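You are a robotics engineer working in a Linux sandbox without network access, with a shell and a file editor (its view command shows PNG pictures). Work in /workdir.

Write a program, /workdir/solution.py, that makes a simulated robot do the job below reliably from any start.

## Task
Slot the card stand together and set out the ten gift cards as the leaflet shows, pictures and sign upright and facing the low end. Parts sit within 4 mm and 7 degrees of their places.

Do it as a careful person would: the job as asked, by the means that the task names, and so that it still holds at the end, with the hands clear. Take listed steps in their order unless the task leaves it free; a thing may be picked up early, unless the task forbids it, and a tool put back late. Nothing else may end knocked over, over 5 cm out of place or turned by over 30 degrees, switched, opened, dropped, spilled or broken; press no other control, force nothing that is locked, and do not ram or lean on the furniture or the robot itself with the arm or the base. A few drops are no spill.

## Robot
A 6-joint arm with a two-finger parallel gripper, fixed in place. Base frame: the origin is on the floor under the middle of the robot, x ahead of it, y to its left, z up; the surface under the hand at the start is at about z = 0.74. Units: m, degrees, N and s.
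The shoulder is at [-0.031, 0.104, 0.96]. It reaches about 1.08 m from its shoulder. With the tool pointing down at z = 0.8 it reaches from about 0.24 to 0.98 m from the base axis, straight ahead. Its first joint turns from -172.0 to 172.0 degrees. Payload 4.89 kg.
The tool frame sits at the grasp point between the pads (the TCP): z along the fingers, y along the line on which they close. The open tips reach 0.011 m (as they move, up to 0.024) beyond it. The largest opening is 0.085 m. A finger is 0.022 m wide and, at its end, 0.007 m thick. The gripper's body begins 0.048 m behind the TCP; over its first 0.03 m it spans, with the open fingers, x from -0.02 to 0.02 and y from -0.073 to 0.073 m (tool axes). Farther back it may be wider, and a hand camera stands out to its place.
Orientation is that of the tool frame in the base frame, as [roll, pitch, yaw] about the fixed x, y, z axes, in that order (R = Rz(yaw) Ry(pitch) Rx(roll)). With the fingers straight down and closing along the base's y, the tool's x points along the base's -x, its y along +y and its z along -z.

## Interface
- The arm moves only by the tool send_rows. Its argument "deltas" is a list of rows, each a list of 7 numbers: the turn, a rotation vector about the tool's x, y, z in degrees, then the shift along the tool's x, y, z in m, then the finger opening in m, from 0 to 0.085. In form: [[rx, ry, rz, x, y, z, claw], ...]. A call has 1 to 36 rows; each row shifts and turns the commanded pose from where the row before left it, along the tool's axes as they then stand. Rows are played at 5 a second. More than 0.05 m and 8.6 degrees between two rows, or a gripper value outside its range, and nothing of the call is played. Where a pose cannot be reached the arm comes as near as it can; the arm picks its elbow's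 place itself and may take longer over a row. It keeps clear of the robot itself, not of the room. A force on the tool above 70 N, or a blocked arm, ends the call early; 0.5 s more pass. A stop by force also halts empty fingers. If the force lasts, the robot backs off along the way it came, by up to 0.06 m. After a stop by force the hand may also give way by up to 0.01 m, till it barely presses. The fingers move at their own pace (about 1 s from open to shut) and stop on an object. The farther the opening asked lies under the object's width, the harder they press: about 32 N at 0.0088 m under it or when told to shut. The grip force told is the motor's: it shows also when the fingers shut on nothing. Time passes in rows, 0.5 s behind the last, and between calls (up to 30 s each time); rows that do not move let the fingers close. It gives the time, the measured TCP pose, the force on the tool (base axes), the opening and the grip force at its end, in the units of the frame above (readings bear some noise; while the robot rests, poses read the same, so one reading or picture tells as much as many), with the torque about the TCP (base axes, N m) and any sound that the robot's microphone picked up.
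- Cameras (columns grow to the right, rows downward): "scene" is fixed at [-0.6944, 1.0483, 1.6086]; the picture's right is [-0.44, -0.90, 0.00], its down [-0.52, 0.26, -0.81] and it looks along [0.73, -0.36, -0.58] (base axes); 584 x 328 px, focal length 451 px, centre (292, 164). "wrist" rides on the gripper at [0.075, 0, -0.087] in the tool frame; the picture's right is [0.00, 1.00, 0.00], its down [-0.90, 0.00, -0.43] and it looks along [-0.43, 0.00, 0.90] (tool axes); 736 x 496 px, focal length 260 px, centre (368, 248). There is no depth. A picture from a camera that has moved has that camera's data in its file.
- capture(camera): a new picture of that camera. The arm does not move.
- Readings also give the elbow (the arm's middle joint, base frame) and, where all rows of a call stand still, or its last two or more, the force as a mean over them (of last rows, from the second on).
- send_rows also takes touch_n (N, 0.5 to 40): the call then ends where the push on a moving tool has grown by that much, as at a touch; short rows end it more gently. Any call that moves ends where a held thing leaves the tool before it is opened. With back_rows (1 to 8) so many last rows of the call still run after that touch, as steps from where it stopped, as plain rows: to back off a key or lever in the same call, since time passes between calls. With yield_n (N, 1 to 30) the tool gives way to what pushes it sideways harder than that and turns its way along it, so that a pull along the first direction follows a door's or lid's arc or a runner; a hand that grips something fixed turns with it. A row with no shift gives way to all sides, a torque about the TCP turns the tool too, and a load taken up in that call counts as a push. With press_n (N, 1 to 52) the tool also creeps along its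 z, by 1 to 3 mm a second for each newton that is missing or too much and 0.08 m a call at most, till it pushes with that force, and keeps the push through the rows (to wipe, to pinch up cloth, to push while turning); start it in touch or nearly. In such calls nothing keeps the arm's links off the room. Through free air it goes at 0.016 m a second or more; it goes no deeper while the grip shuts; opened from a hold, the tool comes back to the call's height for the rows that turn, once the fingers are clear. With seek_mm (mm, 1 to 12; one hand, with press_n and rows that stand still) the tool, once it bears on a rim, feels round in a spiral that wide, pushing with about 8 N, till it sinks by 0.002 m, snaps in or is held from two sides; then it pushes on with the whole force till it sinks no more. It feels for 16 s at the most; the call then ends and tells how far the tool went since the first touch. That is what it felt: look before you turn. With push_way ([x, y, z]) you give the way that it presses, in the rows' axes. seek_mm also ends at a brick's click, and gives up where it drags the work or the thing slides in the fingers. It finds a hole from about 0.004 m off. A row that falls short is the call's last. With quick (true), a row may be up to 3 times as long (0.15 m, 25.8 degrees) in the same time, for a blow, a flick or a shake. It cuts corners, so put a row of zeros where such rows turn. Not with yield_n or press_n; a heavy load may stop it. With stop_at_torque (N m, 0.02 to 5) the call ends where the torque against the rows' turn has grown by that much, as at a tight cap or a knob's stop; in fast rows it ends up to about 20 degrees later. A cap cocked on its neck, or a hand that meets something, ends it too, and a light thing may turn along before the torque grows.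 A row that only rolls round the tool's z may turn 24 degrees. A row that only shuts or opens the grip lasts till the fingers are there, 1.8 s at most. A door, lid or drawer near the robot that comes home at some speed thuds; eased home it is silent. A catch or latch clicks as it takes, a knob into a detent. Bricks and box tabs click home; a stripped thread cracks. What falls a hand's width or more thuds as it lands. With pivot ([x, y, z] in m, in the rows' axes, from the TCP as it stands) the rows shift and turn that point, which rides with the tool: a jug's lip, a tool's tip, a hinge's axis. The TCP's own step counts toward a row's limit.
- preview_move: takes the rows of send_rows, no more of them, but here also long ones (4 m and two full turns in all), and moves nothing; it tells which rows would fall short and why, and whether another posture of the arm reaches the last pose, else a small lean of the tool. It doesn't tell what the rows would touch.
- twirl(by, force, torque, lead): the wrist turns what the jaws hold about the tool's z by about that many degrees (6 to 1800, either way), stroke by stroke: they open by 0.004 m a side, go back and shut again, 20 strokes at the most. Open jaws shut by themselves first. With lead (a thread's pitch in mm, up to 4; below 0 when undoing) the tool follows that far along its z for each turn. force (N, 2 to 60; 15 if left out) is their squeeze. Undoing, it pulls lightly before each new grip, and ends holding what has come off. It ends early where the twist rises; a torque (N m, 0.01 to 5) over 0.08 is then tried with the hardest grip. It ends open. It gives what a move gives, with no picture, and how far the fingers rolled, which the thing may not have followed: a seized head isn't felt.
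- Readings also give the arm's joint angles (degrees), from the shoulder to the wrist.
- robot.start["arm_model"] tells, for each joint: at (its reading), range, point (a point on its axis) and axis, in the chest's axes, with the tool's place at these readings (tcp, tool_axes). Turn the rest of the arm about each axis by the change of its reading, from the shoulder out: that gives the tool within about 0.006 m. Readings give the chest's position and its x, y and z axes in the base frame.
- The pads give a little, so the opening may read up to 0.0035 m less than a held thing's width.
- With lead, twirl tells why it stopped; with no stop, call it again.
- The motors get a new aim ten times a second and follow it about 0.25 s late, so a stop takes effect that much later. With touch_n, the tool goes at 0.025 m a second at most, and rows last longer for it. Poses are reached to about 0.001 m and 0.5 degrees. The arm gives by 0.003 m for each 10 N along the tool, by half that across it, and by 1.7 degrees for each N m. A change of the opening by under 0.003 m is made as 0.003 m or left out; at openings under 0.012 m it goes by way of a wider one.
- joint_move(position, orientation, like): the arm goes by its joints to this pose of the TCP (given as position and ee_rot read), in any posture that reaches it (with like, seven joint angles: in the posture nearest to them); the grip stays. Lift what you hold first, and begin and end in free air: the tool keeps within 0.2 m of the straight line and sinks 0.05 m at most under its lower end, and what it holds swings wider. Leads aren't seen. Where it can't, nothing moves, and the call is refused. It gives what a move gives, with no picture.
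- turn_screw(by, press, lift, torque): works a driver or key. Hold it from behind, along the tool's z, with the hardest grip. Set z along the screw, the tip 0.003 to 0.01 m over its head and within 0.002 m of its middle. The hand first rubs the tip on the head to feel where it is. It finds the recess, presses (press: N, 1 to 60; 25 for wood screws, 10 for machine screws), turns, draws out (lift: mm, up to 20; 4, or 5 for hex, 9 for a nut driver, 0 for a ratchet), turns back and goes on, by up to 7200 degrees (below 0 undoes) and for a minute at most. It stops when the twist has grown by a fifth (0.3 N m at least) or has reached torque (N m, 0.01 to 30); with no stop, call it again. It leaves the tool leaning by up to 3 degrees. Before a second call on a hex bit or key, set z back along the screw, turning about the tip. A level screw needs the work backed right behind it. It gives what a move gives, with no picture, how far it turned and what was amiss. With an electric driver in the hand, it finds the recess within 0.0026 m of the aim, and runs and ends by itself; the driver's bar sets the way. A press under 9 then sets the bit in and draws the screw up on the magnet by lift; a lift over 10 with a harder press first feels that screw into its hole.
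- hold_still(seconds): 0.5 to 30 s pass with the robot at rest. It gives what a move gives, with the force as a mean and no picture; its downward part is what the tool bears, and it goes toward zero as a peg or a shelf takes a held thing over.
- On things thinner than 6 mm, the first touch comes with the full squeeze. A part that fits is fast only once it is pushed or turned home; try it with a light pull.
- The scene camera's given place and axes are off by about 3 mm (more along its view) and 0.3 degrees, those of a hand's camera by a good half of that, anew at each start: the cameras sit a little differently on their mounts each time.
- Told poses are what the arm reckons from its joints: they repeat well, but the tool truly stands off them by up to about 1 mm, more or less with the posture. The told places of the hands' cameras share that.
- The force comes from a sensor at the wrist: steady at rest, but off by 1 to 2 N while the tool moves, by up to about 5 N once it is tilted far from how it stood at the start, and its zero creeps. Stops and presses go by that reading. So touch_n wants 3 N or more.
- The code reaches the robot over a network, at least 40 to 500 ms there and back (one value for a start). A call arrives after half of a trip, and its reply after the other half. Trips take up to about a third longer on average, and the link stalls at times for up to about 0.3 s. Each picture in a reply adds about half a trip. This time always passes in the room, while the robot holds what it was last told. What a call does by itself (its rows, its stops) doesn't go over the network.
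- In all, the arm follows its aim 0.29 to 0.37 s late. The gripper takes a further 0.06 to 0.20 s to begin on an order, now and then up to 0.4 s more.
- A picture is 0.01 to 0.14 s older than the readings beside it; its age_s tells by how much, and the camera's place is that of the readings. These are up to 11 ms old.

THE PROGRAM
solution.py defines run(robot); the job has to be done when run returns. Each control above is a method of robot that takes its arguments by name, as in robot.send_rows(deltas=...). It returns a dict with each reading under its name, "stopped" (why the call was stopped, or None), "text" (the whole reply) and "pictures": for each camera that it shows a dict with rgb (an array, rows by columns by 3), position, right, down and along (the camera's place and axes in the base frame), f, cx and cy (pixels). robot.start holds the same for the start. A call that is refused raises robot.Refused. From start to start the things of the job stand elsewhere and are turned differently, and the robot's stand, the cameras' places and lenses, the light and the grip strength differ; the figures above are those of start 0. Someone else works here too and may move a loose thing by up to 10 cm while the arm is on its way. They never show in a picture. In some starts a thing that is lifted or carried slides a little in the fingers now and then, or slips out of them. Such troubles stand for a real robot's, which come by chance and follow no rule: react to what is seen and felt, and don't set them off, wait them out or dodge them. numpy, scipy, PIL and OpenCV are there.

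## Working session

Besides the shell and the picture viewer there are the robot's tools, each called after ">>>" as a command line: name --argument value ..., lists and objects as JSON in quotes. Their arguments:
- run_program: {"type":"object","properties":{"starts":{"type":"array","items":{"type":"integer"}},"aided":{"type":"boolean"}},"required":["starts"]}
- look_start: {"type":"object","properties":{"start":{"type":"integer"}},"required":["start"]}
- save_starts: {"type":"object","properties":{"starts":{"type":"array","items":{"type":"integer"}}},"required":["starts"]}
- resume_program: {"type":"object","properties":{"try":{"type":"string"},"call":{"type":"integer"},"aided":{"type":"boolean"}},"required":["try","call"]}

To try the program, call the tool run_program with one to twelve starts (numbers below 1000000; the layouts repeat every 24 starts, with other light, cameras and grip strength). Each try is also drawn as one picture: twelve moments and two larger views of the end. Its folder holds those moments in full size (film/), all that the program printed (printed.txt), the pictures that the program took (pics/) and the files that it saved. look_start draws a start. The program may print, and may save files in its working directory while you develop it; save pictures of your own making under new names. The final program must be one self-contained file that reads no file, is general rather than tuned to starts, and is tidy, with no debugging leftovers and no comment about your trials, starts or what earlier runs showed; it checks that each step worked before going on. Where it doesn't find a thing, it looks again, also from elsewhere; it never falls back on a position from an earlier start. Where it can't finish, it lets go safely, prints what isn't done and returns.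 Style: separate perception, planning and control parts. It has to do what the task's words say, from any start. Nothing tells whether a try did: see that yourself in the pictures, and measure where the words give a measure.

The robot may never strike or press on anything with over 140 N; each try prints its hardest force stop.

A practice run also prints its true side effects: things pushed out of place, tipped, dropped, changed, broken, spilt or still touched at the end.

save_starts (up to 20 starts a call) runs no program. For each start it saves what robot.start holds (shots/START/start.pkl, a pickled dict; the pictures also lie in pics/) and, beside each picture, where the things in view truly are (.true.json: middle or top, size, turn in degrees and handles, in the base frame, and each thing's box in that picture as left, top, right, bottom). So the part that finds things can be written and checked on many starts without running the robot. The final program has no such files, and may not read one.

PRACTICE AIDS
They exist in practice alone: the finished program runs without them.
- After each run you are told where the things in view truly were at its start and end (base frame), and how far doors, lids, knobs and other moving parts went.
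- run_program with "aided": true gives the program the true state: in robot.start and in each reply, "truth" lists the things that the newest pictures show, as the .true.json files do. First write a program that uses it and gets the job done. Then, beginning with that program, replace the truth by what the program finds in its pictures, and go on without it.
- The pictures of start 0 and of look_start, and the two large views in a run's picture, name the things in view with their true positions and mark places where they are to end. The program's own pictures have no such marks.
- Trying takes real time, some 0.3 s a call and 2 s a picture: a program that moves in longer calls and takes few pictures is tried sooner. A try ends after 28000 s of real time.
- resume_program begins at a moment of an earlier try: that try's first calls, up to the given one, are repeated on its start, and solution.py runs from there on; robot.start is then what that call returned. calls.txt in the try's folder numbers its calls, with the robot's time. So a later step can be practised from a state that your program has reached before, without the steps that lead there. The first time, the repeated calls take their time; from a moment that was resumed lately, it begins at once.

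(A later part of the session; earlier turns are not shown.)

```bash
cd /workdir; sed -n 280,408p src/m4_planning.py; cat src/m5_control.py
```

```text
class Rail(Part):
    """It goes in tilted: its front edge finds the steps' notches, and the hand clears the rail above."""

    colours, turns, play, reaches = ("wood", "brown"), (0, 180), (2.0, 2.0, 1.5, 0.5, 0.6, 1.0), (5, 3, 2, 2)
    wobbles = [shift(z=1.5 * abs(tip) / 7 + 2.3 * abs(end)) @ turn(Y, 1.3 * end)
               @ shift(z=RAIL_NOTCH - RAIL_HEIGHT) @ turn(X, tip) @ shift(z=RAIL_HEIGHT - RAIL_NOTCH)
               for tip in (0, 7, -7, 14, -14) for end in (0, 1, -1)]
    aside, gaps, release = 0.0, (7.0, 4.0, 2.0, 1.2), 2.5
    rim, tilt, setback = NOTCH_DEPTH + RAIL_NOTCH, 8.0, 2.2
    offsets = (0.0, -0.7, 0.7, -1.4, 1.4, -0.35, 0.35, -1.05, 1.05, -2.1, 2.1, -2.8, 2.8, 0.0, -0.7, 0.7)
    tolerance = (3.0, 2.8, 1.9, 3.0, 0.65, 1.0)
    rests = ((0, -164.5, 0, 0), *ON_MAT)
    HOLDS = (0, 20, -20, 40, -40, 60, -60, 80, -80)

    def __init__(self, *details):
        super().__init__(*details)
        self.outline = BLANK_RAIL

    def seat(self):
        return self.bearers[0].pose @ self.place

    def entering(self, seat, x=0.0, y=0.0, z=0.0):
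        ceiling = RAIL_NOTCH - RAIL_HEIGHT
        rise = RAIL_WIDTH / 2 * np.sin(np.radians(self.tilt))
        return seat @ shift(x, y, z + ceiling + rise) @ turn(X, self.tilt) @ shift(z=-ceiling)

    def grasps(self):
        return [grasp_at(x, -depth, RAIL_WIDTH, facing) for x in self.HOLDS
                for depth in (12, 9, 7, 5.5) for facing in (0, 180)]

    def pinches(self):
        sections = (RAIL_WIDTH, RAIL_HEIGHT), (RAIL_HEIGHT, RAIL_WIDTH)
        return [grasp_at(x, height / 2 - depth, width, facing, lean, shift(*self.shape.middle) @ turn(X, 90 * roll))
                for lean in (0, 25, -25) for x in self.HOLDS for depth in (13, 9, 6.5) for facing in (0, 180)
                for roll, (width, height) in enumerate(sections * 2)]

    def resting(self, attitude):
        """Level; and if it isn't upright, leaning so that it rolls a quarter turn toward that."""
        attitude = turn(Y, np.degrees(np.arctan(attitude[2, 0] / attitude[0, 0]))) @ attitude
        if attitude[2, 2] > 0.5:
            return super().resting(attitude)
        if attitude[1, 2] > -0.5:
            return shift(y=5.0) @ super().resting(turn(X, 50 if attitude[2, 2] > -0.5 else 58) @ attitude)
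        return None


class Card(Part):
    printed, certain, wobbles, gaps = True, 1.1, grid_of_moves(rx=(7, 0.7)), (14.0, 9.0, 6.0, 4.0)
    rim, holder_rim, tilt, home = SLOT_DEPTH, HOLDER_DEPTH, -1.7, 6.5
    offsets = spiral(1.2, 1.5, 25, 3.0)
    tolerance = (2.8, 2.8, 2.8, 6.9, 2.5, 3.0)
    holders, stands = CARD_HOLDERS, (0, 90, -90, 180)

    def __init__(self, colour, *details):
        super().__init__(f"{colour} card", CARD, None, *details)
        self.colours = {"black": ("black", "white"), "white": ("white", "pink")}.get(colour, (colour,))

    def solid(self):
        return Solid(self.pose, self.shape.boxes, self.colours + PRINT)

    def obstacle(self):
        """A touch merely tips a card upright in its seat."""
        return self.solid()._replace(pose=upright(self.pose)) if self.done else self.solid()

    def grasps(self):
        return [grasp_at(0, CARD_HEIGHT - depth, CARD_THICKNESS, facing, lean) for lean in (0, 5, 9, 13, 18, 25, 35, 45)
                for facing in (0, 180) for depth in (22, 18, 15, 12, 10)]


class Topper(Part):
    colours, turns = ("pink", "wood", "brown"), (0, 180)
    play, wobbles = (0.5, 0.5, 0.3, 1.0, 1.0, 3.0), grid_of_moves(rx=(5, 1), ry=(5, 1))
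    rim, holder_rim, home, offsets = SOCKET_DEPTH, SOCKET_DEPTH, 8.0, spiral(0.7, 0.7, 45)
    tolerance = (2.0, 2.0, 2.8, 6.5, 6.5, 6.9)
    holders, rests = TOPPER_HOLDERS, ON_MAT

    def grasps(self):
        """By the wings; or, when it lies, by the stem."""
        wings = [grasp_at(0, z, PLATE, facing, lean) for lean, z in ((0, 65), (15, 68), (25, 70)) for facing in (0, 180)]
        return wings + [grasp_at(side * lift, z, STEM, facing, side * lean, turn(Z, angle))
                        for lean, lift in ((45, 4.8), (55, 3.3), (38, 5.6)) for z in (34, 26)
                        for angle in (90, 0) for side in (1, -1) for facing in (0, 180)]

    def pinches(self):
        """By the stem; or across the wings."""
        holds = [(z, STEM, angle) for z in (36, 24, 12, 5) for angle in (0, 90, 180, 270)]
        holds += [(82, WINGSPAN, angle) for angle in (90, 270)]
        return [grasp_at(z, depth, width, facing, lean, turn(Z, angle) @ turn(Y, -90))
                for lean, depth in ((0, -2.0), (20, 1.6), (-20, 1.6), (38, 4.6), (-38, 4.6))
                for z, width, angle in holds for facing in (0, 180)]


class Sign(Part):
    """It is held by one end with the hand leaning outward, clear of the cards behind its slot."""

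    colours, printed, aside = ("brown", "white", "wood", "orange"), True, 125.0
    play = (1.2, 0.5, 0.3, 1.0, 0.15, 0.2)
    wobbles = [shift(z=abs(rise) / 2) @ turn(Y, np.degrees(rise / SIGN_LENGTH)) @ lean
               for rise in (0, SIGN_DEPTH, -SIGN_DEPTH) for lean in grid_of_moves(rx=(9, 1.5))]
    release, sag, rim, holder_rim, tilt = 3.0, 30.0, SIGN_DEPTH, HOLDER_DEPTH, 3.0
    press, squaring, home = 6.0, 8.0, 2.5
    tolerance = (2.8, 2.5, 2.2, 6.9, 1.3, 1.1)
    holders, stands, rests = (SIGN_HOLDER,), (0, 90, -90, 180), ON_CARD_HOLDERS + ON_SIDE_HOLDERS

    def __init__(self, *details):
        super().__init__(*details)
        self.outline = BLANK_SIGN

    def grasps(self):
        return [grasp_at(end * x, z, PLATE, facing if end > 0 else 180 - facing, end * lean)
                for x, z, lean in ((66, 20, 55), (70, 24, 50), (74, 24, 55)) for end in (1, -1) for facing in (180, 0)]

    def pinches(self):
        return flat_pinches(shift(z=SIGN_HEIGHT / 2), SIGN_HEIGHT, [0.0, 30.0, -30.0, 55.0, -55.0])


def flat_pinches(middle, width, places):
    """Grasps across a wooden plate that lies on either face."""
    return [grasp_at(x, 1.0 - PLATE / 2, width, facing, 0.0, middle @ turn(X, angle))
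            for x in places for angle in (90, -90) for facing in (0, 180)]


# How to take a part: its pose, the tool's pose and opening as the fingers get round it, the grasp that results,
# and the shifts that swing it into line with the fingers (loosely: before they close) and, last, take it free.
Pick = collections.namedtuple("Pick", "start tool opening grasp way loosely", defaults=((), False))


def is_new(part, tool):
# ======================================================================================
# Control
# ======================================================================================

class Arm:
    """Absolute moves, the grip, forces and pictures, on top of the robot's relative rows."""

    def __init__(self, robot):
        self.robot, self.kinematics = robot, Kinematics(robot.start)
        self.take_readings(robot.start)
        self.aim, self.claw = self.pose.copy(), min(self.opening, 85.0)
        self.holding = None         # the width of what is in the fingers
        self.mount_error, self.mounts, self.white = np.eye(4), [], None

    def take_readings(self, reply):
        axes = Rotation.from_euler("xyz", reply["ee_rot"], degrees=True).as_matrix()
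        self.pose = pose_of(axes, np.array(reply["position"]) * 1000)
        self.force, self.opening = np.array(reply["wrist_force"], float), reply["grip_width"] * 1000

    def play(self, poses, rest=0, **options):
        """Sends poses as rows, then rests for so many rows; returns why the arm stopped, if it did."""
        poses, stopped = [*poses, *[None] * rest], None
        while poses and not stopped:
            rows, aims = [], [self.aim]
            for pose in poses[:36]:
                step = np.zeros(6) if pose is None else difference(aims[-1], pose)
                step = np.r_[step[:3].round(1), step[3:].round(2)]
                aims.append(aims[-1] @ twist(step))
                rows.append([*step[3:].tolist(), *(step[:3] / 1000).round(4).tolist(), round(self.claw / 1000, 4)])
            try:
                reply = self.robot.send_rows(deltas=rows, **options)
            except self.robot.Refused as refusal:
                raise Setback(f"a move was refused: {refusal}") from refusal
            self.take_readings(reply)
            poses, stopped = poses[36:], reply["stopped"]
            self.aim = self.aim_after(stopped, aims) if stopped else aims[-1]
            if self.holding and (self.opening < 0.4 * self.holding or "left the tool" in (stopped or "")):
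                self.holding = None
                raise Dropped("it slipped out of the fingers")
        return stopped

    def aim_after(self, stopped, aims):
        """The commanded pose after a stop: on the line of the last row that moved, or else the measured one."""
        row = re.search(r"row (\d+)", stopped)
        if row and "row's line" in stopped:
            for start, end in reversed(list(zip(aims, aims[1:int(row[1]) + 1]))):
                run = difference(start, end)
                if run[:3] @ run[:3] > 0.005:
                    share = difference(start, self.pose)[:3] @ run[:3] / (run[:3] @ run[:3])
                    return start @ twist(np.r_[run[:3] * share, run[3:] * np.clip(share, 0, 1)])
        return self.pose.copy()

    def path(self, *targets, step=40.0, angle=8.0):
        """Straight lines through the targets, with a pause at each corner."""
        poses, start = [], self.aim
        for target in targets:
            poses += [start] * bool(poses) + self.kinematics.line(start, target, step, angle)
            start = target
        return poses

    def follow(self, poses, rest=2):
        """A move through free air; the aim is kept in step with where the tool really went."""
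        stopped = self.play(poses, rest)
        if stopped:
            raise Setback(f"the arm was stopped: {stopped}")
        error = difference(self.aim, self.pose)
        astray = np.linalg.norm(error[:3]) > 1.5 or np.linalg.norm(error[3:]) > 0.8
        note('      ASTRAY', error) if astray else None
        self.aim = self.aim @ twist(error * (1.0 if astray else 0.15))

    def move(self, *targets, step=40.0, angle=8.0, rest=2):
        self.follow(self.path(*targets, step=step, angle=angle), rest)

    def sweep(self, route, goal):
        """Rises to the route, follows it, and comes down to the goal."""
        fine = [pose for a, b in zip(route, route[1:]) for pose in self.kinematics.line(a, b, 14.0, 2.6)]
        rise = self.kinematics.line(self.aim, route[0], 30.0, 8.0)
        descent = self.kinematics.line(route[-1], goal, 25.0, 8.0)
        self.follow([*rise, None, *fine[2::3], route[-1], None, *descent])

    def feel(self, *targets, limit, step=2.0):
        """A slow move that ends where it meets limit newtons; returns whether it did."""
        return self.play(self.path(*targets, step=step, angle=step), rest=2, touch_n=limit) is not None

    def wipe(self, poses, force):
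        """Follows poses with the finger tips kept pressed onto what is under them."""
        self.play(poses, press_n=float(force))
        self.aim = self.pose.copy()

    def grip(self, opening):
        self.claw, self.holding = float(opening), None
        self.play([], rest=1)

    def view_of(self, picture):
        view = View(picture, opening=self.opening, white=self.white)
        self.mounts.append(twist_of(inverse(self.pose) @ view.camera))
        view.tool = view.camera @ inverse(twist(np.mean(self.mounts, axis=0)))
        view.camera = view.camera @ self.mount_error
        return view

    def look(self):
        return self.view_of(self.robot.capture(camera="wrist")["pictures"]["wrist"])

    def look_from_afar(self):
        return View(self.robot.capture(camera="scene")["pictures"]["scene"])
```

```bash
cd /workdir; sed -n 1,330p src/m6_job.py
```

```text
# ======================================================================================
# The job
# ======================================================================================

class Workplace:
    """What is known of the kit, and moves of the hand that keep clear of it."""

    def __init__(self, robot):
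        self.arm = Arm(robot)
        self.first_views = [View(robot.start["pictures"]["scene"]), self.arm.view_of(robot.start["pictures"]["wrist"])]
        self.kit, self.board, self.parts = None, None, []
        self.held, self.grip = None, None       # the part in the hand, and its pose in the tool's frame

    def list_parts(self):
        """The parts in the leaflet's order, each with its seat."""
        sides = [Side(f"{name} side", SIDE, self.kit @ holder, [self.board], shift(x, SIDE_Y) @ turn(Z, 90))
                 for name, holder, x in zip(("left", "right"), SIDE_HOLDERS, (-SIDE_X, SIDE_X))]
        rails, cards = [], []
        for (name, colours), (middle, height) in zip(LEAFLET, STEPS[::-1]):
            place = shift(SLACK / 2, SIDE_Y + middle - SLACK, height + RAIL_HEIGHT - Rail.rim)
            rails.append(Rail(name, RAILS[name], None, [self.board, *sides], place))
            cards += [Card(colour, [rails[-1]], shift(x, 0, -SLOT_DEPTH))
                      for colour, x in zip(colours, slot_places(len(colours)))]
        toppers = [Topper(f"{name} butterfly", TOPPER, self.kit @ holder, [rails[0]], shift(x, 0, -SOCKET_DEPTH))
                   for name, holder, x in zip(("left", "right"), TOPPER_HOLDERS, (-SOCKET_X, SOCKET_X))]
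        sign = Sign("sign", SIGN, self.kit @ SIGN_HOLDER, [self.board], shift(0, SIGN_Y, -SIGN_DEPTH))
        self.parts = [*sides, *rails, *cards, *toppers, sign]

    def others(self, *parts):
        return [other for other in (self.board, *self.parts) if other.pose is not None and other not in parts]

    def solids(self, without=None):
        return [*fixtures(self.kit), *(part.solid() for part in self.others(without))]

    def room(self, *without):
        obstacles = [part.obstacle() for part in self.others(*without)]
        suspected = [Solid(pose, part.shape.boxes, ()) for part in self.parts if part.pose is None for pose in part.suspected]
        return Room(self.arm.kinematics, self.kit, [*fixtures(self.kit), *obstacles], suspected)

    def place_of(self, pose, point=(0, 0, 0)):
        return apply(inverse(self.kit) @ pose, point)

    def free_holders(self, part):
        """The holders for this kind of part in which nothing else stands or lies, the nearest to the stand first."""
        others = Blocks([other.solid() for other in self.others(part)])
        holders = sorted(part.holders, key=lambda holder: np.linalg.norm(holder[:3, 3] - (0, -100, 0)))
        return [self.kit @ holder for holder in holders if others.gaps(part.shape.blocks, self.kit @ holder).min() > 4]

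    def slots(self, part):
        """Where the part could be standing."""
        return [*self.free_holders(part), *([part.seat()] if part.bearers[0].pose is not None else [])]

    def lose(self, part, pose):
        part.pose, part.done, part.suspected = None, False, [pose, *self.slots(part)]
        x, y, z = self.place_of(pose, part.shape.middle)
        part.last_seen = np.array([x, y, min(z, 80.0 if abs(x) < 145 and abs(y) < 75 else 25.0)])

    def travel(self, goal):
        points = hand_points(self.arm.claw)
        if self.held:
            sagging = [inverse(end) @ raised(end, -0.6 * self.held.sag) @ self.grip for end in (self.arm.aim, goal)]
            points = np.concatenate([points, *(apply(pose, self.held.shape.skin) for pose in sagging)])
        self.arm.sweep(self.room(self.held).route([self.arm.aim, *self.detour(goal), goal], points), goal)

    def detour(self, goal):
        """The stops by which a butterfly is carried round the front of the stand, and not across its cards."""
        if isinstance(self.held, Topper):
            start, end = (self.place_of(tool @ self.grip) for tool in (self.arm.aim, goal))
            if start[0] * end[0] < 0 and abs(start[0] - end[0]) > 200:
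                corners = [(np.sign(place[0]) * 180, -130, 10) for place in (start, end)]
                return [shift(*self.kit[:3, :3] @ (corner - end)) @ goal for corner in corners]
        return []


Sighting = collections.namedtuple("Sighting", "merit pose views")


class Scout(Workplace):
    """Finds the kit and its parts."""

    def look_from(self, tool):
        self.travel(raised(tool, self.room().lift(tool, hand_points(self.arm.claw))))
        return self.arm.look()

    def look_at(self, part, pose, tool):
        """A picture from over a grasp, shifted toward the stand's front so that a plate shows its face."""
        toward = np.sign(apply(inverse(pose) @ self.kit, (0, -400, 0))[1])
        return self.look_from(shift(*pose[:3, 1] * toward * part.aside + Z * HOVER) @ tool)

    def look_around(self, place):
        self.arm.claw = 85.0
        tools = list(itertools.islice(self.room().viewpoints(place), 4))
        return [self.look_from(tool) for tool in sorted(tools, key=self.arm.kinematics.roll)]

    def find_kit(self):
        arm, views = self.arm, self.first_views
        arm.claw = 85.0
        for _ in range(3):
            rough, score = find_tray(views)
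            arm.move(raised(arm.aim, max(0.0, rough[2, 3] + 240 - arm.aim[2, 3])), hand_pose(rough, 0, -30, 260))
            views = [arm.look()]
            found = find_board(views[0], rough)
            note('tray', score, found.support)
            if found.support > 0.5:
                for place in ((-30, 0, 150, 0, 0), (0, -10, 130, -90, 15), (0, 20, 160, -90, -12), (30, 0, 150, 180, 0)):
                    arm.move(hand_pose(found.pose, *place))
                    views.append(arm.look())
                sides = [Solid(found.pose @ holder, SIDE.boxes, ANY) for holder in SIDE_HOLDERS]
                fit, arm.mount_error = calibrate(views, found.pose, sides)
                note('calibrated', fit.support, twist_of(arm.mount_error))
                if fit.support > 0.7:
                    self.kit, self.board = fit.pose, Part("base", BOARD, fit.pose)
                    self.board.done, arm.white = True, board_white(views, self.kit, sides)
                    return
                arm.mount_error = np.eye(4)
            views = [views[0], arm.look_from_afar()]
        raise Setback("the tray with the base was not found")

    def survey_cards(self):
        """Notes which card stands in which holder."""
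        holders, solids, best = [self.kit @ holder for holder in CARD_HOLDERS], self.solids(), (-1.0, [])
        for place in ((-285, -200, 200, -90, -15), (-285, -130, 220, -90, -15), (-240, -220, 230, -90, -20)):
            names, share = name_cards(self.look_from(hand_pose(self.kit, *place)), holders, solids)
            best = max(best, (share, names))
            note('cards', names, share)
            if share > 0.4:
                break
        for name, holder in zip(best[1], holders):
            next(part for part in self.parts if part.name == f"{name} card").pose = holder @ turn(X, -4)

    def survey_rails(self, rails):
        """Finds those of the rails that lie upright on the mat."""
        self.arm.claw = 85.0
        for place in ((250, -30, 190), (200, -60, 200, 0), (100, -120, 210)):
            missing = {rail.name: rail for rail in rails if rail.pose is None}
            if missing:
                view = self.look_from(hand_pose(self.kit, *place))
                for name, pose in find_rails(view, self.kit, missing, self.solids()).items():
                    missing[name].pose = pose

    def take_stock(self):
        self.find_kit()
        self.list_parts()
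        self.survey_cards()
        rails = [part for part in self.parts if isinstance(part, Rail)]
        for rail in rails:
            self.lose(rail, self.kit @ shift(250, -60))
        self.survey_rails(rails)

    def recognise(self, part, view, pose):
        """Measures a part that should stand at about this pose; if it doesn't, its place is unknown."""
        solids = self.solids(part)
        fit, evidence = measure(view, part.shape, part.colours, pose, part.play, part.wobbles, solids, part.reaches)
        note('   recognise', part.name, 'v', view.index, 'edges %.2f %.2f' % (fit.share, fit.support), 'evidence %.2f' % evidence)
        if fit.share < 0.45 or fit.share + evidence < 0.8:
            self.lose(part, pose)
            raise Setback("it is not where it should be")
        part.pose = fit.pose
        if part.printed and part.face is None:
            part.face = face_of([view], part.shape, part.pose, solids)
        note_truth(self, part)

    def audit(self, views, found=None):
        """Gives up for lost those parts that the views should show, but don't."""
        for part in self.parts:
            if part.pose is not None and part is not found and is_missing(views, part.shape, part.colours, part.pose, self.solids(part), part.name):
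                print(f"{part.name}: it is no longer where it was")
                self.lose(part, part.pose)

    def sightings(self, part):
        """What looks like a lost part, around the place where it was last seen and then all over the tray."""
        everywhere = [(-290, -50, 10), (-110, -90, 30), (110, -90, 30), (280, -50, 0), (-110, 90, 30), (110, 90, 30)]
        guesses = [pose @ wobble for pose in part.suspected for wobble in part.wobbles]
        for place in (part.last_seen, *sorted(everywhere, key=lambda place: np.linalg.norm(place - part.last_seen))):
            for closer in (False, True):
                views, solids = self.look_around(place), self.solids()
                if not views:
                    break
                fit, evidence = find_loose(views, part.outline, part.colours, solids, self.kit, place, guesses)
                note_found(self, part, views, solids, place, fit, evidence, guesses)
                merit, middle = fit.share + evidence, self.place_of(fit.pose, part.shape.middle)
                if merit < 0.6:
                    break
                if closer or np.linalg.norm(middle - place) < 70:
                    yield Sighting(merit * (fit.share > 0.55), fit.pose, views)
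                    break
                place = np.clip(middle, (-480, -240, TABLE_Z), (420, 200, 150))

    def identify(self, part, views, pose):
        """Notes the pose of a part whose outline was found: which way round it is and, of a rail, which one it is."""
        if isinstance(part, Rail):
            rails = {rail.name: rail for rail in (part, *self.parts) if isinstance(rail, Rail) and not rail.done}
            name, pose = identify_rail(views, list(rails), pose, self.solids())
            part.pose, rails[name].pose = rails[name].pose, pose
        elif part.face is not None:
            part.pose, part.oriented = orient(views, part.shape, pose, part.face, self.solids())
        elif part.printed:
            part.pose = min((pose @ flip for flip in part.shape.flips()),
                            key=lambda flipped: np.linalg.norm(difference(part.suspected[0], flipped)[3:]))
        else:
            part.pose = pose

    def search(self, part):
        best = Sighting(0.7, None, [])
        for sighting in self.sightings(part):
            best = max(best, sighting, key=lambda entry: entry.merit)
            if best.merit > part.certain:
                break
        if best.pose is None:
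            raise Setback("it was not found")
        self.identify(part, best.views, best.pose)
        self.audit(best.views, part)


class Fitter(Scout):
    """Takes parts and sets them into their slots."""

    def slot_of(self, part):
        """The slot that the part stands in, if it does."""
        return next((slot for slot in self.slots(part) if slant(part.pose[:3, 2]) < 13
                     and np.linalg.norm(difference(slot, part.pose)[:3]) < 4), None)

    def is_settled(self, part):
        """Whether the part stands the right way up in a slot or, if it has no holders, lies level."""
        if part.holders:
            return part.oriented and self.slot_of(part) is not None
        return slant(part.pose[:3, 2]) < 3

    def stance(self, part):
        """The part's pose once the fingers have closed on it: they tip it upright in a slot."""
        if part.holders and self.slot_of(part) is not None:
            return part.pose @ turn(X, -difference(upright(part.pose), part.pose)[3])
        return part.pose

    def look_again(self, part, pick):
        """The pick, corrected by a last look at a part that stands in a slot or lies level on the mat."""
        self.arm.claw = pick.opening
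        self.recognise(part, self.look_at(part, pick.start, pick.tool), pick.start)
        start = self.stance(part)
        tool = start @ pick.grasp.tool
        if np.linalg.norm(difference(pick.tool, tool)[:3]) > 6:
            raise Setback("it has moved")
        return pick._replace(start=start, tool=tool)

    def close_on(self, part, pose, grasp, leeway=0.0):
        """Grips the part at this pose; the pads centre it, but along them it stays where it is."""
        arm = self.arm
        arm.grip(0)
        note('   gripped', arm.opening, arm.force)
        self.held, self.grip = part, inverse(arm.pose) @ pose
        self.check_grip(grasp.width, leeway)
        off = difference(arm.pose, pose @ grasp.tool) * (1, 0, 1, 0, 1, 0)
        self.grip, arm.holding = twist(off) @ inverse(grasp.tool), grasp.width

    def check_grip(self, width, leeway=0.0):
        slack = 0.4 + 0.12 * width
        if not width - slack < self.arm.opening < width + slack + leeway:
            self.arm.holding = None
            raise Setback("the fingers did not close on it")

    def reach_round(self, part, pick):
        """Comes in along the fingers, till they are on both sides of the part."""
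        arm = self.arm
        arm.claw = pick.opening
        note('   grasp', twist_of(pick.grasp.tool), arm.claw, 'way', pick.way[-1], len(pick.way), pick.loosely)
        self.travel(pick.tool @ shift(z=-HOVER))
        part.failures.append(pick.tool)
        if arm.feel(pick.tool, limit=6, step=4) and difference(arm.pose, pick.tool)[2] > 2.5:
            self.lose(part, pick.start)
            raise Setback("the fingers met something on their way to it")

    def take(self, part, pick):
        """Grips the part, lets it swing into line with the fingers if it lies askew, and takes it free."""
        arm, settled = self.arm, self.is_settled(part)
        self.reach_round(part, pick)
        *swing, free = shifted(arm.aim, pick.way)
        if swing and pick.loosely:
            arm.feel(*swing, limit=8, step=4)
        start = arm.aim @ inverse(pick.grasp.tool) if swing else pick.start
        self.close_on(part, start, pick.grasp, 0.0 if settled else pick.opening)
        if swing and not pick.loosely:
            arm.feel(*swing, limit=10, step=4)
        if settled:
            arm.move(free, step=6, rest=0)
        elif arm.feel(free, limit=8, step=4) and np.linalg.norm(difference(arm.pose, free)[:3]) > 5:
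            arm.holding = None
            raise Setback("it is caught")
        note('   lifted', arm.opening)
        self.check_grip(pick.grasp.width, 0.5)
        part.failures = []

    def tool_for(self, seat, x=0.0, y=0.0, z=0.0):
        """The tool's pose with the held part on its way into the seat."""
        return self.held.entering(seat, x, y, z) @ inverse(self.grip)

    def offset_from(self, seat):
        return apply(inverse(seat), (self.arm.pose @ self.grip)[:3, 3]) - apply(inverse(seat), self.held.entering(seat)[:3, 3])

    def check_seat(self, part):
        """Measures, from just over the seat, what bears the part; and how a rail sits in the fingers."""
        view, bearer = self.arm.look(), part.bearers[0]
        if isinstance(part, Rail):
            pivot = apply(inverse(self.grip), (0, 0, tip_reach(RAIL_WIDTH) - 4))
            fit = fit_shape([view], part.shape, view.tool @ self.grip, (1.5, 0.15, 4, 0.2, 2, 0.15),
                            self.solids(part), (9, 7, 5, 3, 2, 2), pivot=pivot)
            if fit.share > 0.6:
                self.grip = inverse(view.tool) @ fit.pose
        part.pose = view.tool @ self.grip
        note_truth(self, part)
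        fit = fit_shape([view], bearer.shape, bearer.pose, (0.7, 0.7, 0.4, 0.1, 0.1, 0.1), self.solids(bearer))
        if fit.share > 0.5:
            bearer.pose = fit.pose

    def press_in(self, seat, *way, limit):
        """Follows offsets from the seat until the held part meets something; returns its offset then."""
        self.arm.feel(*(self.tool_for(seat, *offset) for offset in way), limit=limit)
        note(f'   feel {ncall()}', np.array(way[-1]), '->', self.offset_from(seat), 'F', seat[:3, :3].T @ self.arm.force)
        return self.offset_from(seat)

    def square_up(self, part, seat, rim, level):
        """Presses the held plate onto the rim beside its slot, which levels it and tells how low it hangs."""
        height = max(level + rim + 2, rim + 0.6 * part.sag)
        self.arm.move(self.tool_for(seat, z=height), self.tool_for(seat, y=-7.5, z=height), step=6, rest=0)
        slide = self.press_in(seat, (0, -7.5, rim - 12), limit=part.squaring)[2] - rim
        if slide < -4:
            raise Setback("it found no rim")
        self.grip = self.grip @ shift(z=-slide)
        self.arm.move(self.tool_for(seat, y=-7.5, z=rim + 3), self.tool_for(seat, z=rim + 3), step=4, rest=0)

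    def insert_plate(self, part, seat, rim):
```

```bash
cd /workdir; sed -n 330,640p src/m6_job.py; cat dev/hooks.py
```

```text
    def insert_plate(self, part, seat, rim):
        """Lowers the held part into its slot; where it is blocked, lifts it and tries a little aside."""
        way = []
        for attempt, (x, y) in enumerate([(0.0, 0.0), *part.offsets]):
            way += [(x, y, way[0][2])] if way else []
            level = self.press_in(seat, *way, (x, y, -8), limit=part.press)[2]
            if level < -6.5:
                raise Setback("it found nothing to stand on")
            if level < part.home:
                return level
            way = [(x, y, max(level, rim) + 2.5)]
            if attempt % 12 == 0:
                self.square_up(part, seat, rim, level)
                way = [(0, 0, rim + 3)]
        raise Setback("it does not go in")

    def insert_rail(self, part, seat):
        """Taps the tilted rail along the steps until its notches take both sides, then draws it forward and down."""
        x, y = 4.5, part.setback
        blocked = self.press_in(seat, (x, y, -3), limit=7)[2]
        for offset in part.offsets:
            hooked = self.press_in(seat, (x, y, blocked + 3), (offset, y, blocked + 3), (offset, y, -7), limit=7)[2]
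            x = offset
            if hooked < blocked - 3.1:
                break
        else:
            raise Setback("its notches do not take the sides")
        height = hooked + 0.4
        for along, across in ((0, -0.6), (-0.6, -0.9), (0.6, -0.9), (0, -1.6), (-1.2, -1.0), (1.2, -1.0), (0, -2.2)):
            level = self.press_in(seat, (x, y, height), (offset + along, across, height),
                                  (offset + along, across, -7), limit=7)[2]
            if level < max(hooked - 2.4, 1.1):
                return
            x, y, height = offset + along, across, level + 3.0

    def let_go(self, part):
        arm = self.arm
        arm.grip(arm.holding + 2 * part.release)
        self.held = None
        arm.move(arm.aim @ shift(z=-HOVER), step=8, rest=0)

    def set_in(self, part, stopover):
        """Carries the held part to its seat or to a stopover, sets it in, lets go and looks how it sits."""
        arm, (seat, rim) = self.arm, (part.seat(), part.rim) if stopover is None else (stopover, part.holder_rim)
        self.travel(self.tool_for(seat, y=part.setback, z=rim + part.sag))
        if stopover is None:
            self.check_seat(part)
            seat = part.seat()
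            arm.move(self.tool_for(seat, y=part.setback, z=rim + part.sag - 3), step=3, rest=0)
        if isinstance(part, Rail):
            self.insert_rail(part, seat)
        else:
            level = self.insert_plate(part, seat, rim)
            if isinstance(part, Side):
                # In the same corner of their slots the sides stand as far apart as the rails' notches.
                arm.move(self.tool_for(seat, -SLACK - 0.8, -SLACK - 0.8, level + 0.3), step=1.0)
                seat = seat @ shift(-SLACK, -SLACK)
            elif isinstance(part, Sign):
                # Drawn against the end of the slot at which it is held, it can't rest on the rim at the other.
                way = seat[:3, 0] * 4.0 * np.sign(inverse(self.grip)[0, 3]) + 0.3 * Z
                arm.feel(shift(*way) @ arm.aim, limit=3, step=1.0)
                note('   drawn', self.offset_from(seat), arm.force)
        part.pose = seat
        self.let_go(part)
        if not part.oriented:
            self.lose(part, seat)
        else:
            self.recognise(part, self.look_at(part, seat, seat @ part.grasps()[0].tool if stopover is not None else seat @ inverse(self.grip)), seat)
            note('released', part.name, part.misplacement(seat), part.sits_in(seat))


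class Handler(Fitter):
    """The steps by which a part gets from one place to another."""

    def move(self, part, pick, stopover):
        self.take(part, self.look_again(part, pick) if self.is_settled(part) else pick)
        self.set_in(part, stopover)

    def lower_onto(self, pose):
        """Carries the held part over a pose and lowers it until it touches."""
        self.travel(raised(pose, self.held.sag) @ inverse(self.grip))
        touched = self.arm.feel(raised(pose, -12) @ inverse(self.grip), limit=4)
        note('   lowered', touched, (self.arm.pose @ self.grip)[2, 3] - pose[2, 3])

    def stand_up(self, part, stands, holder):
        """Stands the held plate on its edges and swings the loose fingers round it, till it can go into the holder."""
        arm = self.arm
        for pose, swing in stands:
            note('   stand', twist_of(inverse(self.kit) @ pose), lean_of(swing[0]), lean_of(swing[-1]))
            self.lower_onto(pose)
            arm.grip(LOOSE)
            tools = [arm.aim, *(pose @ grasp.tool for grasp in swing)]
            arm.follow([tool for a, b in zip(tools, tools[1:]) for tool in arm.kinematics.line(a, b, 10.0, 8.0)])
            self.close_on(part, pose, swing[-1])
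        self.set_in(part, holder)

    def retrieve(self, part, pick, stands, holder):
        self.take(part, pick)
        self.stand_up(part, stands, holder)

    def put_down(self, part, pose):
        self.lower_onto(pose)
        self.let_go(part)
        self.lose(part, pose)

    def lay_down(self, part, pick, pose):
        self.take(part, pick)
        self.put_down(part, pose)

    def drag(self, part, end, tools):
        """Slides a lying plate along with the finger tips pressed on its face."""
        arm = self.arm
        arm.claw = FINGERTIPS
        self.travel(tools[0] @ shift(z=-HOVER))
        part.failures.append(tools[0])
        unloaded = -arm.force @ arm.pose[:3, 2]
        touched = arm.feel(tools[0] @ shift(z=6), limit=4, step=3)
        note('   touch', touched, difference(tools[0], arm.pose), unloaded, 'to', self.place_of(end, part.shape.middle))
        if touched and difference(tools[0], arm.pose)[2] > -5:
            arm.wipe([shift(*(tool - tools[0])[:3, 3]) @ arm.aim for tool in tools[1:]], max(6 + unloaded, 2))
            note('   dragged', difference(tools[-1], arm.pose), arm.force)
        else:
            end = part.pose
        arm.move(arm.aim @ shift(z=-HOVER), step=8, rest=0)
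        self.lose(part, end)

    def put_aside(self, part):
        """Takes a part that did not go in to where it can be gripped afresh."""
        arm, room, holders = self.arm, self.room(part), self.free_holders(part)
        grasp = Grasp(inverse(self.grip), arm.holding)
        arm.move(raised(arm.aim, part.rim + 5), step=6)
        righting = part.stands and plan_righting(room, part, grasp, holders)
        rest = None if righting else plan_rest(room, part, grasp, holders)
        if righting:
            self.stand_up(part, *righting)
        elif rest is not None:
            self.put_down(part, rest)
        else:
            raise Setback("there is no place to put it")

    def back_off(self):
        """After a setback: puts what is held somewhere safe, and draws the hand back."""
        arm, part = self.arm, self.held
        if part and arm.holding:
            try:
                self.put_aside(part)
                return
            except Setback as setback:
                print(f"{part.name}: {setback}")
        if self.held:
            if arm.holding:
                arm.feel(raised(arm.aim, -150), limit=4, step=4)
            self.lose(part, arm.pose @ self.grip)
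            self.held = None
        arm.grip(max(arm.claw, arm.opening + 8) if arm.claw < 20 else arm.claw)
        arm.feel(arm.aim @ shift(z=-25), limit=10, step=5)


class Builder(Handler):
    """Takes the parts one by one to their seats, and picks up what falls."""

    TRIES = 12

    def placing(self, part):
        """The step that takes a settled part to its seat, or nearer to it."""
        stopovers = [holder for holder in self.free_holders(part) if not part.sits_in(holder)]
        plan = plan_move(self.room(part), part, self.stance(part), stopovers)
        return plan and functools.partial(self.move, part, *plan)

    def gathering(self, part, room, margin, due):
        """The step that gets a part from where it has fallen to where it can be taken properly, or to its seat if due."""
        holders = self.free_holders(part)
        if part.stands:
            plan = plan_retrieval(room, part, part.pose, holders, margin)
            if plan:
                return functools.partial(self.retrieve, part, *plan)
        else:
            for target in [None] * due + holders:
                pick = plan_transfer(room, part, part.pose, part.seat() if target is None else target, margin)
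                if pick:
                    return functools.partial(self.move, part, pick, target)
        plan = plan_laying(room, part, holders, margin)
        return plan and functools.partial(self.lay_down, part, *plan)

    def parking(self, part, stray):
        """The step that takes a settled part well away from a stray one."""
        room, start = self.room(part), self.stance(part)
        if not part.holders:
            plan = plan_laying(room, part, [], MARGINS[-1], away_from=stray)
            return plan and functools.partial(self.lay_down, part, *plan)
        holders = sorted(self.free_holders(part), key=lambda holder: -stray.distance(part.shape, holder))
        targets = [holder for holder in holders if stray.distance(part.shape, holder) > stray.distance(part.shape, start) + 30]
        targets += [None] * (not part.done and all(bearer.done for bearer in part.bearers))
        for target in targets:
            pick = plan_transfer(room, part, start, part.seat() if target is None else target, MARGINS[-1])
            if pick:
                return functools.partial(self.move, part, pick, target)
        return None

    def unblocking(self, part, margin, due):
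        """The step that takes away one of the fewest parts that keep the hand from a stray one."""
        near = [other for other in self.others(part, self.board)
                if self.can_spare(other) and part.distance(other.shape, other.pose) < 100]
        near.sort(key=lambda other: (isinstance(other, Rail), part.distance(other.shape, other.pose)))

        def helps(blockers):
            return self.gathering(part, self.room(part, *blockers), margin, due)

        if not near or not helps(near):
            return None
        for other in near[::-1]:
            if helps([blocker for blocker in near if blocker is not other]):
                near.remove(other)
        note('   blockers', [other.name for other in near])
        step = next(filter(None, (self.parking(other, part) for other in near)), None)
        return step and functools.partial(self.unblock, step.args[0], step, part)

    def can_spare(self, part):
        """Whether the part can be taken away and put back: a rail can't, once cards stand on it or in front of it."""
        if isinstance(part, Side) or part.tries >= self.TRIES or not self.is_settled(part):
            return False
        return not (isinstance(part, Rail) and part.done and any(
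            isinstance(card, Card) and card.done and card.bearers[0].place[1, 3] <= part.place[1, 3] for card in self.parts))

    def unblock(self, part, step, stray):
        """Takes a part away from a stray one, which may settle anew."""
        try:
            step()
        finally:
            self.lose(stray, stray.pose)

    def dragging(self, part, drags):
        """The step that drags a lying plate to where a finger can get under it."""
        room, holders = self.room(part), self.free_holders(part)
        drag = next((drag for drag in drags if plan_retrieval(room, part, drag[0], holders, 3.0)), None)
        return drag and functools.partial(self.drag, part, *drag)

    def clearing(self, part, drags):
        """The step that drags a lying plate as near as it goes to the open mat."""
        drag = min(drags, key=lambda drag: np.linalg.norm(self.place_of(drag[0], part.shape.middle) - CLEARING), default=None)
        return drag and functools.partial(self.drag, part, *drag)

    def recovery(self, part, due):
        """The surest step toward getting a stray part back."""
        room, (wide, narrow) = self.room(part), MARGINS
        step = self.gathering(part, room, wide, due)
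        drags = [] if step or isinstance(part, Rail) else plan_drags(room, part, wide)
        return (step or self.dragging(part, drags) or self.unblocking(part, wide, due)
                or self.gathering(part, room, narrow, due) or self.unblocking(part, narrow, due) or self.clearing(part, drags))

    def steps(self):
        """What can be done, the most pressing first: to find what is lost, to gather what has fallen, to go on."""
        left = [part for part in self.parts if not part.done and part.tries < self.TRIES]
        ready = [part for part in left if all(bearer.done for bearer in part.bearers)]
        for part in left:
            if part.pose is None:
                yield functools.partial(self.search, part)
        for part in left:
            if not self.is_settled(part):
                yield self.recovery(part, part in ready[:1])
                note('NO PLAN', part.name, twist_of(inverse(self.kit) @ part.pose))
        for part in ready:
            if self.is_settled(part) and self.room(part).takes(part.shape, raised(part.seat(), part.rim), -1.0):
                yield self.placing(part)
                yield self.recovery(part, True) if not part.holders or not part.sits_in(self.slot_of(part)) else None
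                note('NO PLAN (settled)', part.name, twist_of(inverse(self.kit) @ part.pose))
        for part in left:
            if part.failures:
                part.failures = []
                yield functools.partial(self.search, part)

    def work(self):
        """Does the next step; returns whether there was one."""
        for part in self.parts:
            part.done = (all(bearer.done for bearer in part.bearers) and part.oriented and part.sits_in(part.seat()))
        step = next(filter(None, self.steps()), None)
        if step:
            part = step.args[0]
            checkpoint(self)
            note(f'== {part.name} {step.func.__name__} call {ncall()}')
            part.tries += step.func != self.search
            try:
                step()
            except Setback as setback:
                print(f"{(self.held or part).name}: {setback}")
                part.tries += 4 * (step.func == self.search)
                self.back_off()
        return step is not None

    def build(self):
        if self.kit is None:
            self.take_stock()
        for _ in range(3):
            while self.work():
                pass
            done = [part.done for part in self.parts]
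            self.arm.claw = 85.0
            self.audit([self.look_from(hand_pose(self.kit, *place)) for place in ((-60, -150, 200, -90, -20), (60, -150, 200, -90, -20), (0, -10, 260, -90, 0))])
            if done == [part.done for part in self.parts]:
                break
        print("not done:", [part.name for part in self.parts if not part.done])


def run(robot):
    builder = make_builder(robot)
    try:
        builder.build()
    except Setback as setback:
        print("STOP", setback)
        builder.arm.look(); builder.arm.look_from_afar()


# ---- development hooks (not part of the final program) ----
import pickle as _pk, time as _time, base64 as _b64
np.set_printoptions(precision=2, suppress=True, linewidth=200)
_LOG = {'views': [], 'fits': [], 'calls': [], 'checkpoints': {}, 'truths': []}
_BASE = [0]
_OUT = open('notes.txt', 'w')
def note(*a): print(*a, file=_OUT, flush=True)
_print = print
def print(*a, **k):
    _print(*a, **k)
    if not k: _print('PRINT', *a, file=_OUT, flush=True)
def _shape_name(shape):
    for k, v in list(globals().items()):
        if v is shape: return k
    for k, v in RAILS.items():
        if v is shape: return k
    return '?'
_view_init = View.__init__
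def _vi(self, picture, *a, **k):
    _view_init(self, picture, *a, **k)
    self.index = len(_LOG['views']); self.call = ncall(); self.truth = _LOG.get('truth'); _LOG['views'].append(self)
    cv2.imwrite(f'v{self.index:03d}.png', self.rgb[..., ::-1])
View.__init__ = _vi
_fit_shape = fit_shape
def fit_shape(views, shape, guess, spread, solids=(), *a, **k):
    f = _fit_shape(views, shape, guess, spread, solids, *a, **k)
    if len(views) > 2: return f
    _LOG['fits'].append(dict(views=[v.index for v in views], shape=_shape_name(shape), guess=guess, spread=spread, solids=[tuple(s) for s in solids], k=k, pose=f.pose, support=f.support))
    note(f"      fit#{len(_LOG['fits'])-1} {_shape_name(shape)} v{[v.index for v in views]} d={difference(guess, f.pose)} sup={f.support:.2f} share={f.share:.2f}")
    return f
class _Spy:
    def __init__(s, r): s.r = r; s.start = r.start; s.Refused = r.Refused
    def __getattr__(s, name):
        def call(**k):
            out = getattr(s.r, name)(**k)
            _LOG['calls'].append((name, k, {a: b for a, b in out.items() if a not in ('pictures', 'truth')}))
            heard = [l for l in out.get('text', '').split('\n') if 'sound' in l or 'heard' in l]
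            if (out.get('stopped') and 'as was asked' not in out['stopped']) or heard: note('   CALL', ncall(), 'stopped:', out.get('stopped'), heard)
            if out.get('truth'): _LOG['truth'] = out['truth']
            return out
        return call
def ncall(): return _BASE[0] + len(_LOG['calls'])
def _truths(b, part):
    t = _LOG.get('truth') or []
    key = {'side': 'side', 'card': part.name.split()[0], 'butterfly': 'butterfly'}.get(part.name.split()[-1], part.name)
    return [t for t in (t['things'] if isinstance(t, dict) else t) if key in t['name']]
def note_truth(b, part):
    bx = part.shape.boxes; mid = apply(part.pose, (bx[:, 0].min(0) + bx[:, 1].max(0)) / 2)
    for t in sorted(_truths(b, part), key=lambda t: np.linalg.norm(np.array(t['centre']) * 1000 - mid))[:1]:
        d = part.pose[:3, :3].T @ (np.array(t['centre']) * 1000 - mid)
        note('      truth-belief', d, 'yaw', round(float(wrap(t['yaw'] - heading(part.pose))), 1), 'tilt', t['tilt'], 'believed', round(float(slant(part.pose[:3, 2])), 1))
def note_found(b, part, views, solids, place, fit, share, guesses=None):
    _LOG.setdefault('found', []).append(dict(name=part.name, colours=part.colours, shape=_shape_name(part.outline), views=[v.index for v in views], solids=[tuple(s) for s in solids], kit=b.kit, place=place, pose=fit.pose, face=part.face, suspected=list(part.suspected), truth=_truths(b, part)))
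    note(f"   FOUND#{len(_LOG['found'])-1}", part.name, 'v', views[0].index, 'call', ncall(), 'mid', b.place_of(fit.pose, part.shape.middle).round(), 'normal slant %.0f' % slant(fit.pose[:3, 1]), 'edges %.2f evidence %.2f' % (fit.share, share),
         'TRUE', [(apply(inverse(b.kit), np.array(t['centre']) * 1000).round().tolist(), t['tilt']) for t in _truths(b, part)])
def checkpoint(b):
    plain = lambda o: {k: v for k, v in o.__dict__.items() if k not in ('robot', 'kinematics', 'shape', 'outline', 'bearers', 'place')}
    _LOG['checkpoints'][ncall()] = dict(kit=b.kit, arm=plain(b.arm), kin=b.arm.kinematics.__dict__, board=b.board.pose, parts=[plain(p) for p in b.parts], call=ncall())
    _LOG['checkpoints'][ncall()] = _pk.loads(_pk.dumps(_LOG['checkpoints'][ncall()]))
def make_builder(robot):
    if not globals().get('RESUME'): return Builder(robot)
    c = _pk.loads(_b64.b64decode(RESUME)); _BASE[0] = c['call']
    b = Builder.__new__(Builder); b.arm = Arm.__new__(Arm); b.arm.__dict__.update(c['arm']); b.arm.robot = robot
    b.arm.kinematics = Kinematics.__new__(Kinematics); b.arm.kinematics.__dict__.update(c['kin'])
    b.kit = c['kit']; b.board = Part('base', BOARD, c['board']); b.board.done = True; b.held = b.grip = None; b.list_parts()
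    for p, d in zip(b.parts, c['parts']): p.__dict__.update(d)
    return b
_run = run
def run(robot):
    t0 = _time.time()
    try: _run(_Spy(robot))
    finally:
        _LOG['views'] = [{k: v for k, v in view.__dict__.items() if k in ('camera', 'focal', 'centre', 'tool', 'opening', 'index', 'call', 'truth', 'white')} for view in _LOG['views']]
        _pk.dump(_LOG, open('log.pkl', 'wb'))
        print('calls', ncall(), 'views', len(_LOG['views']), 'real', round(_time.time() - t0))
```

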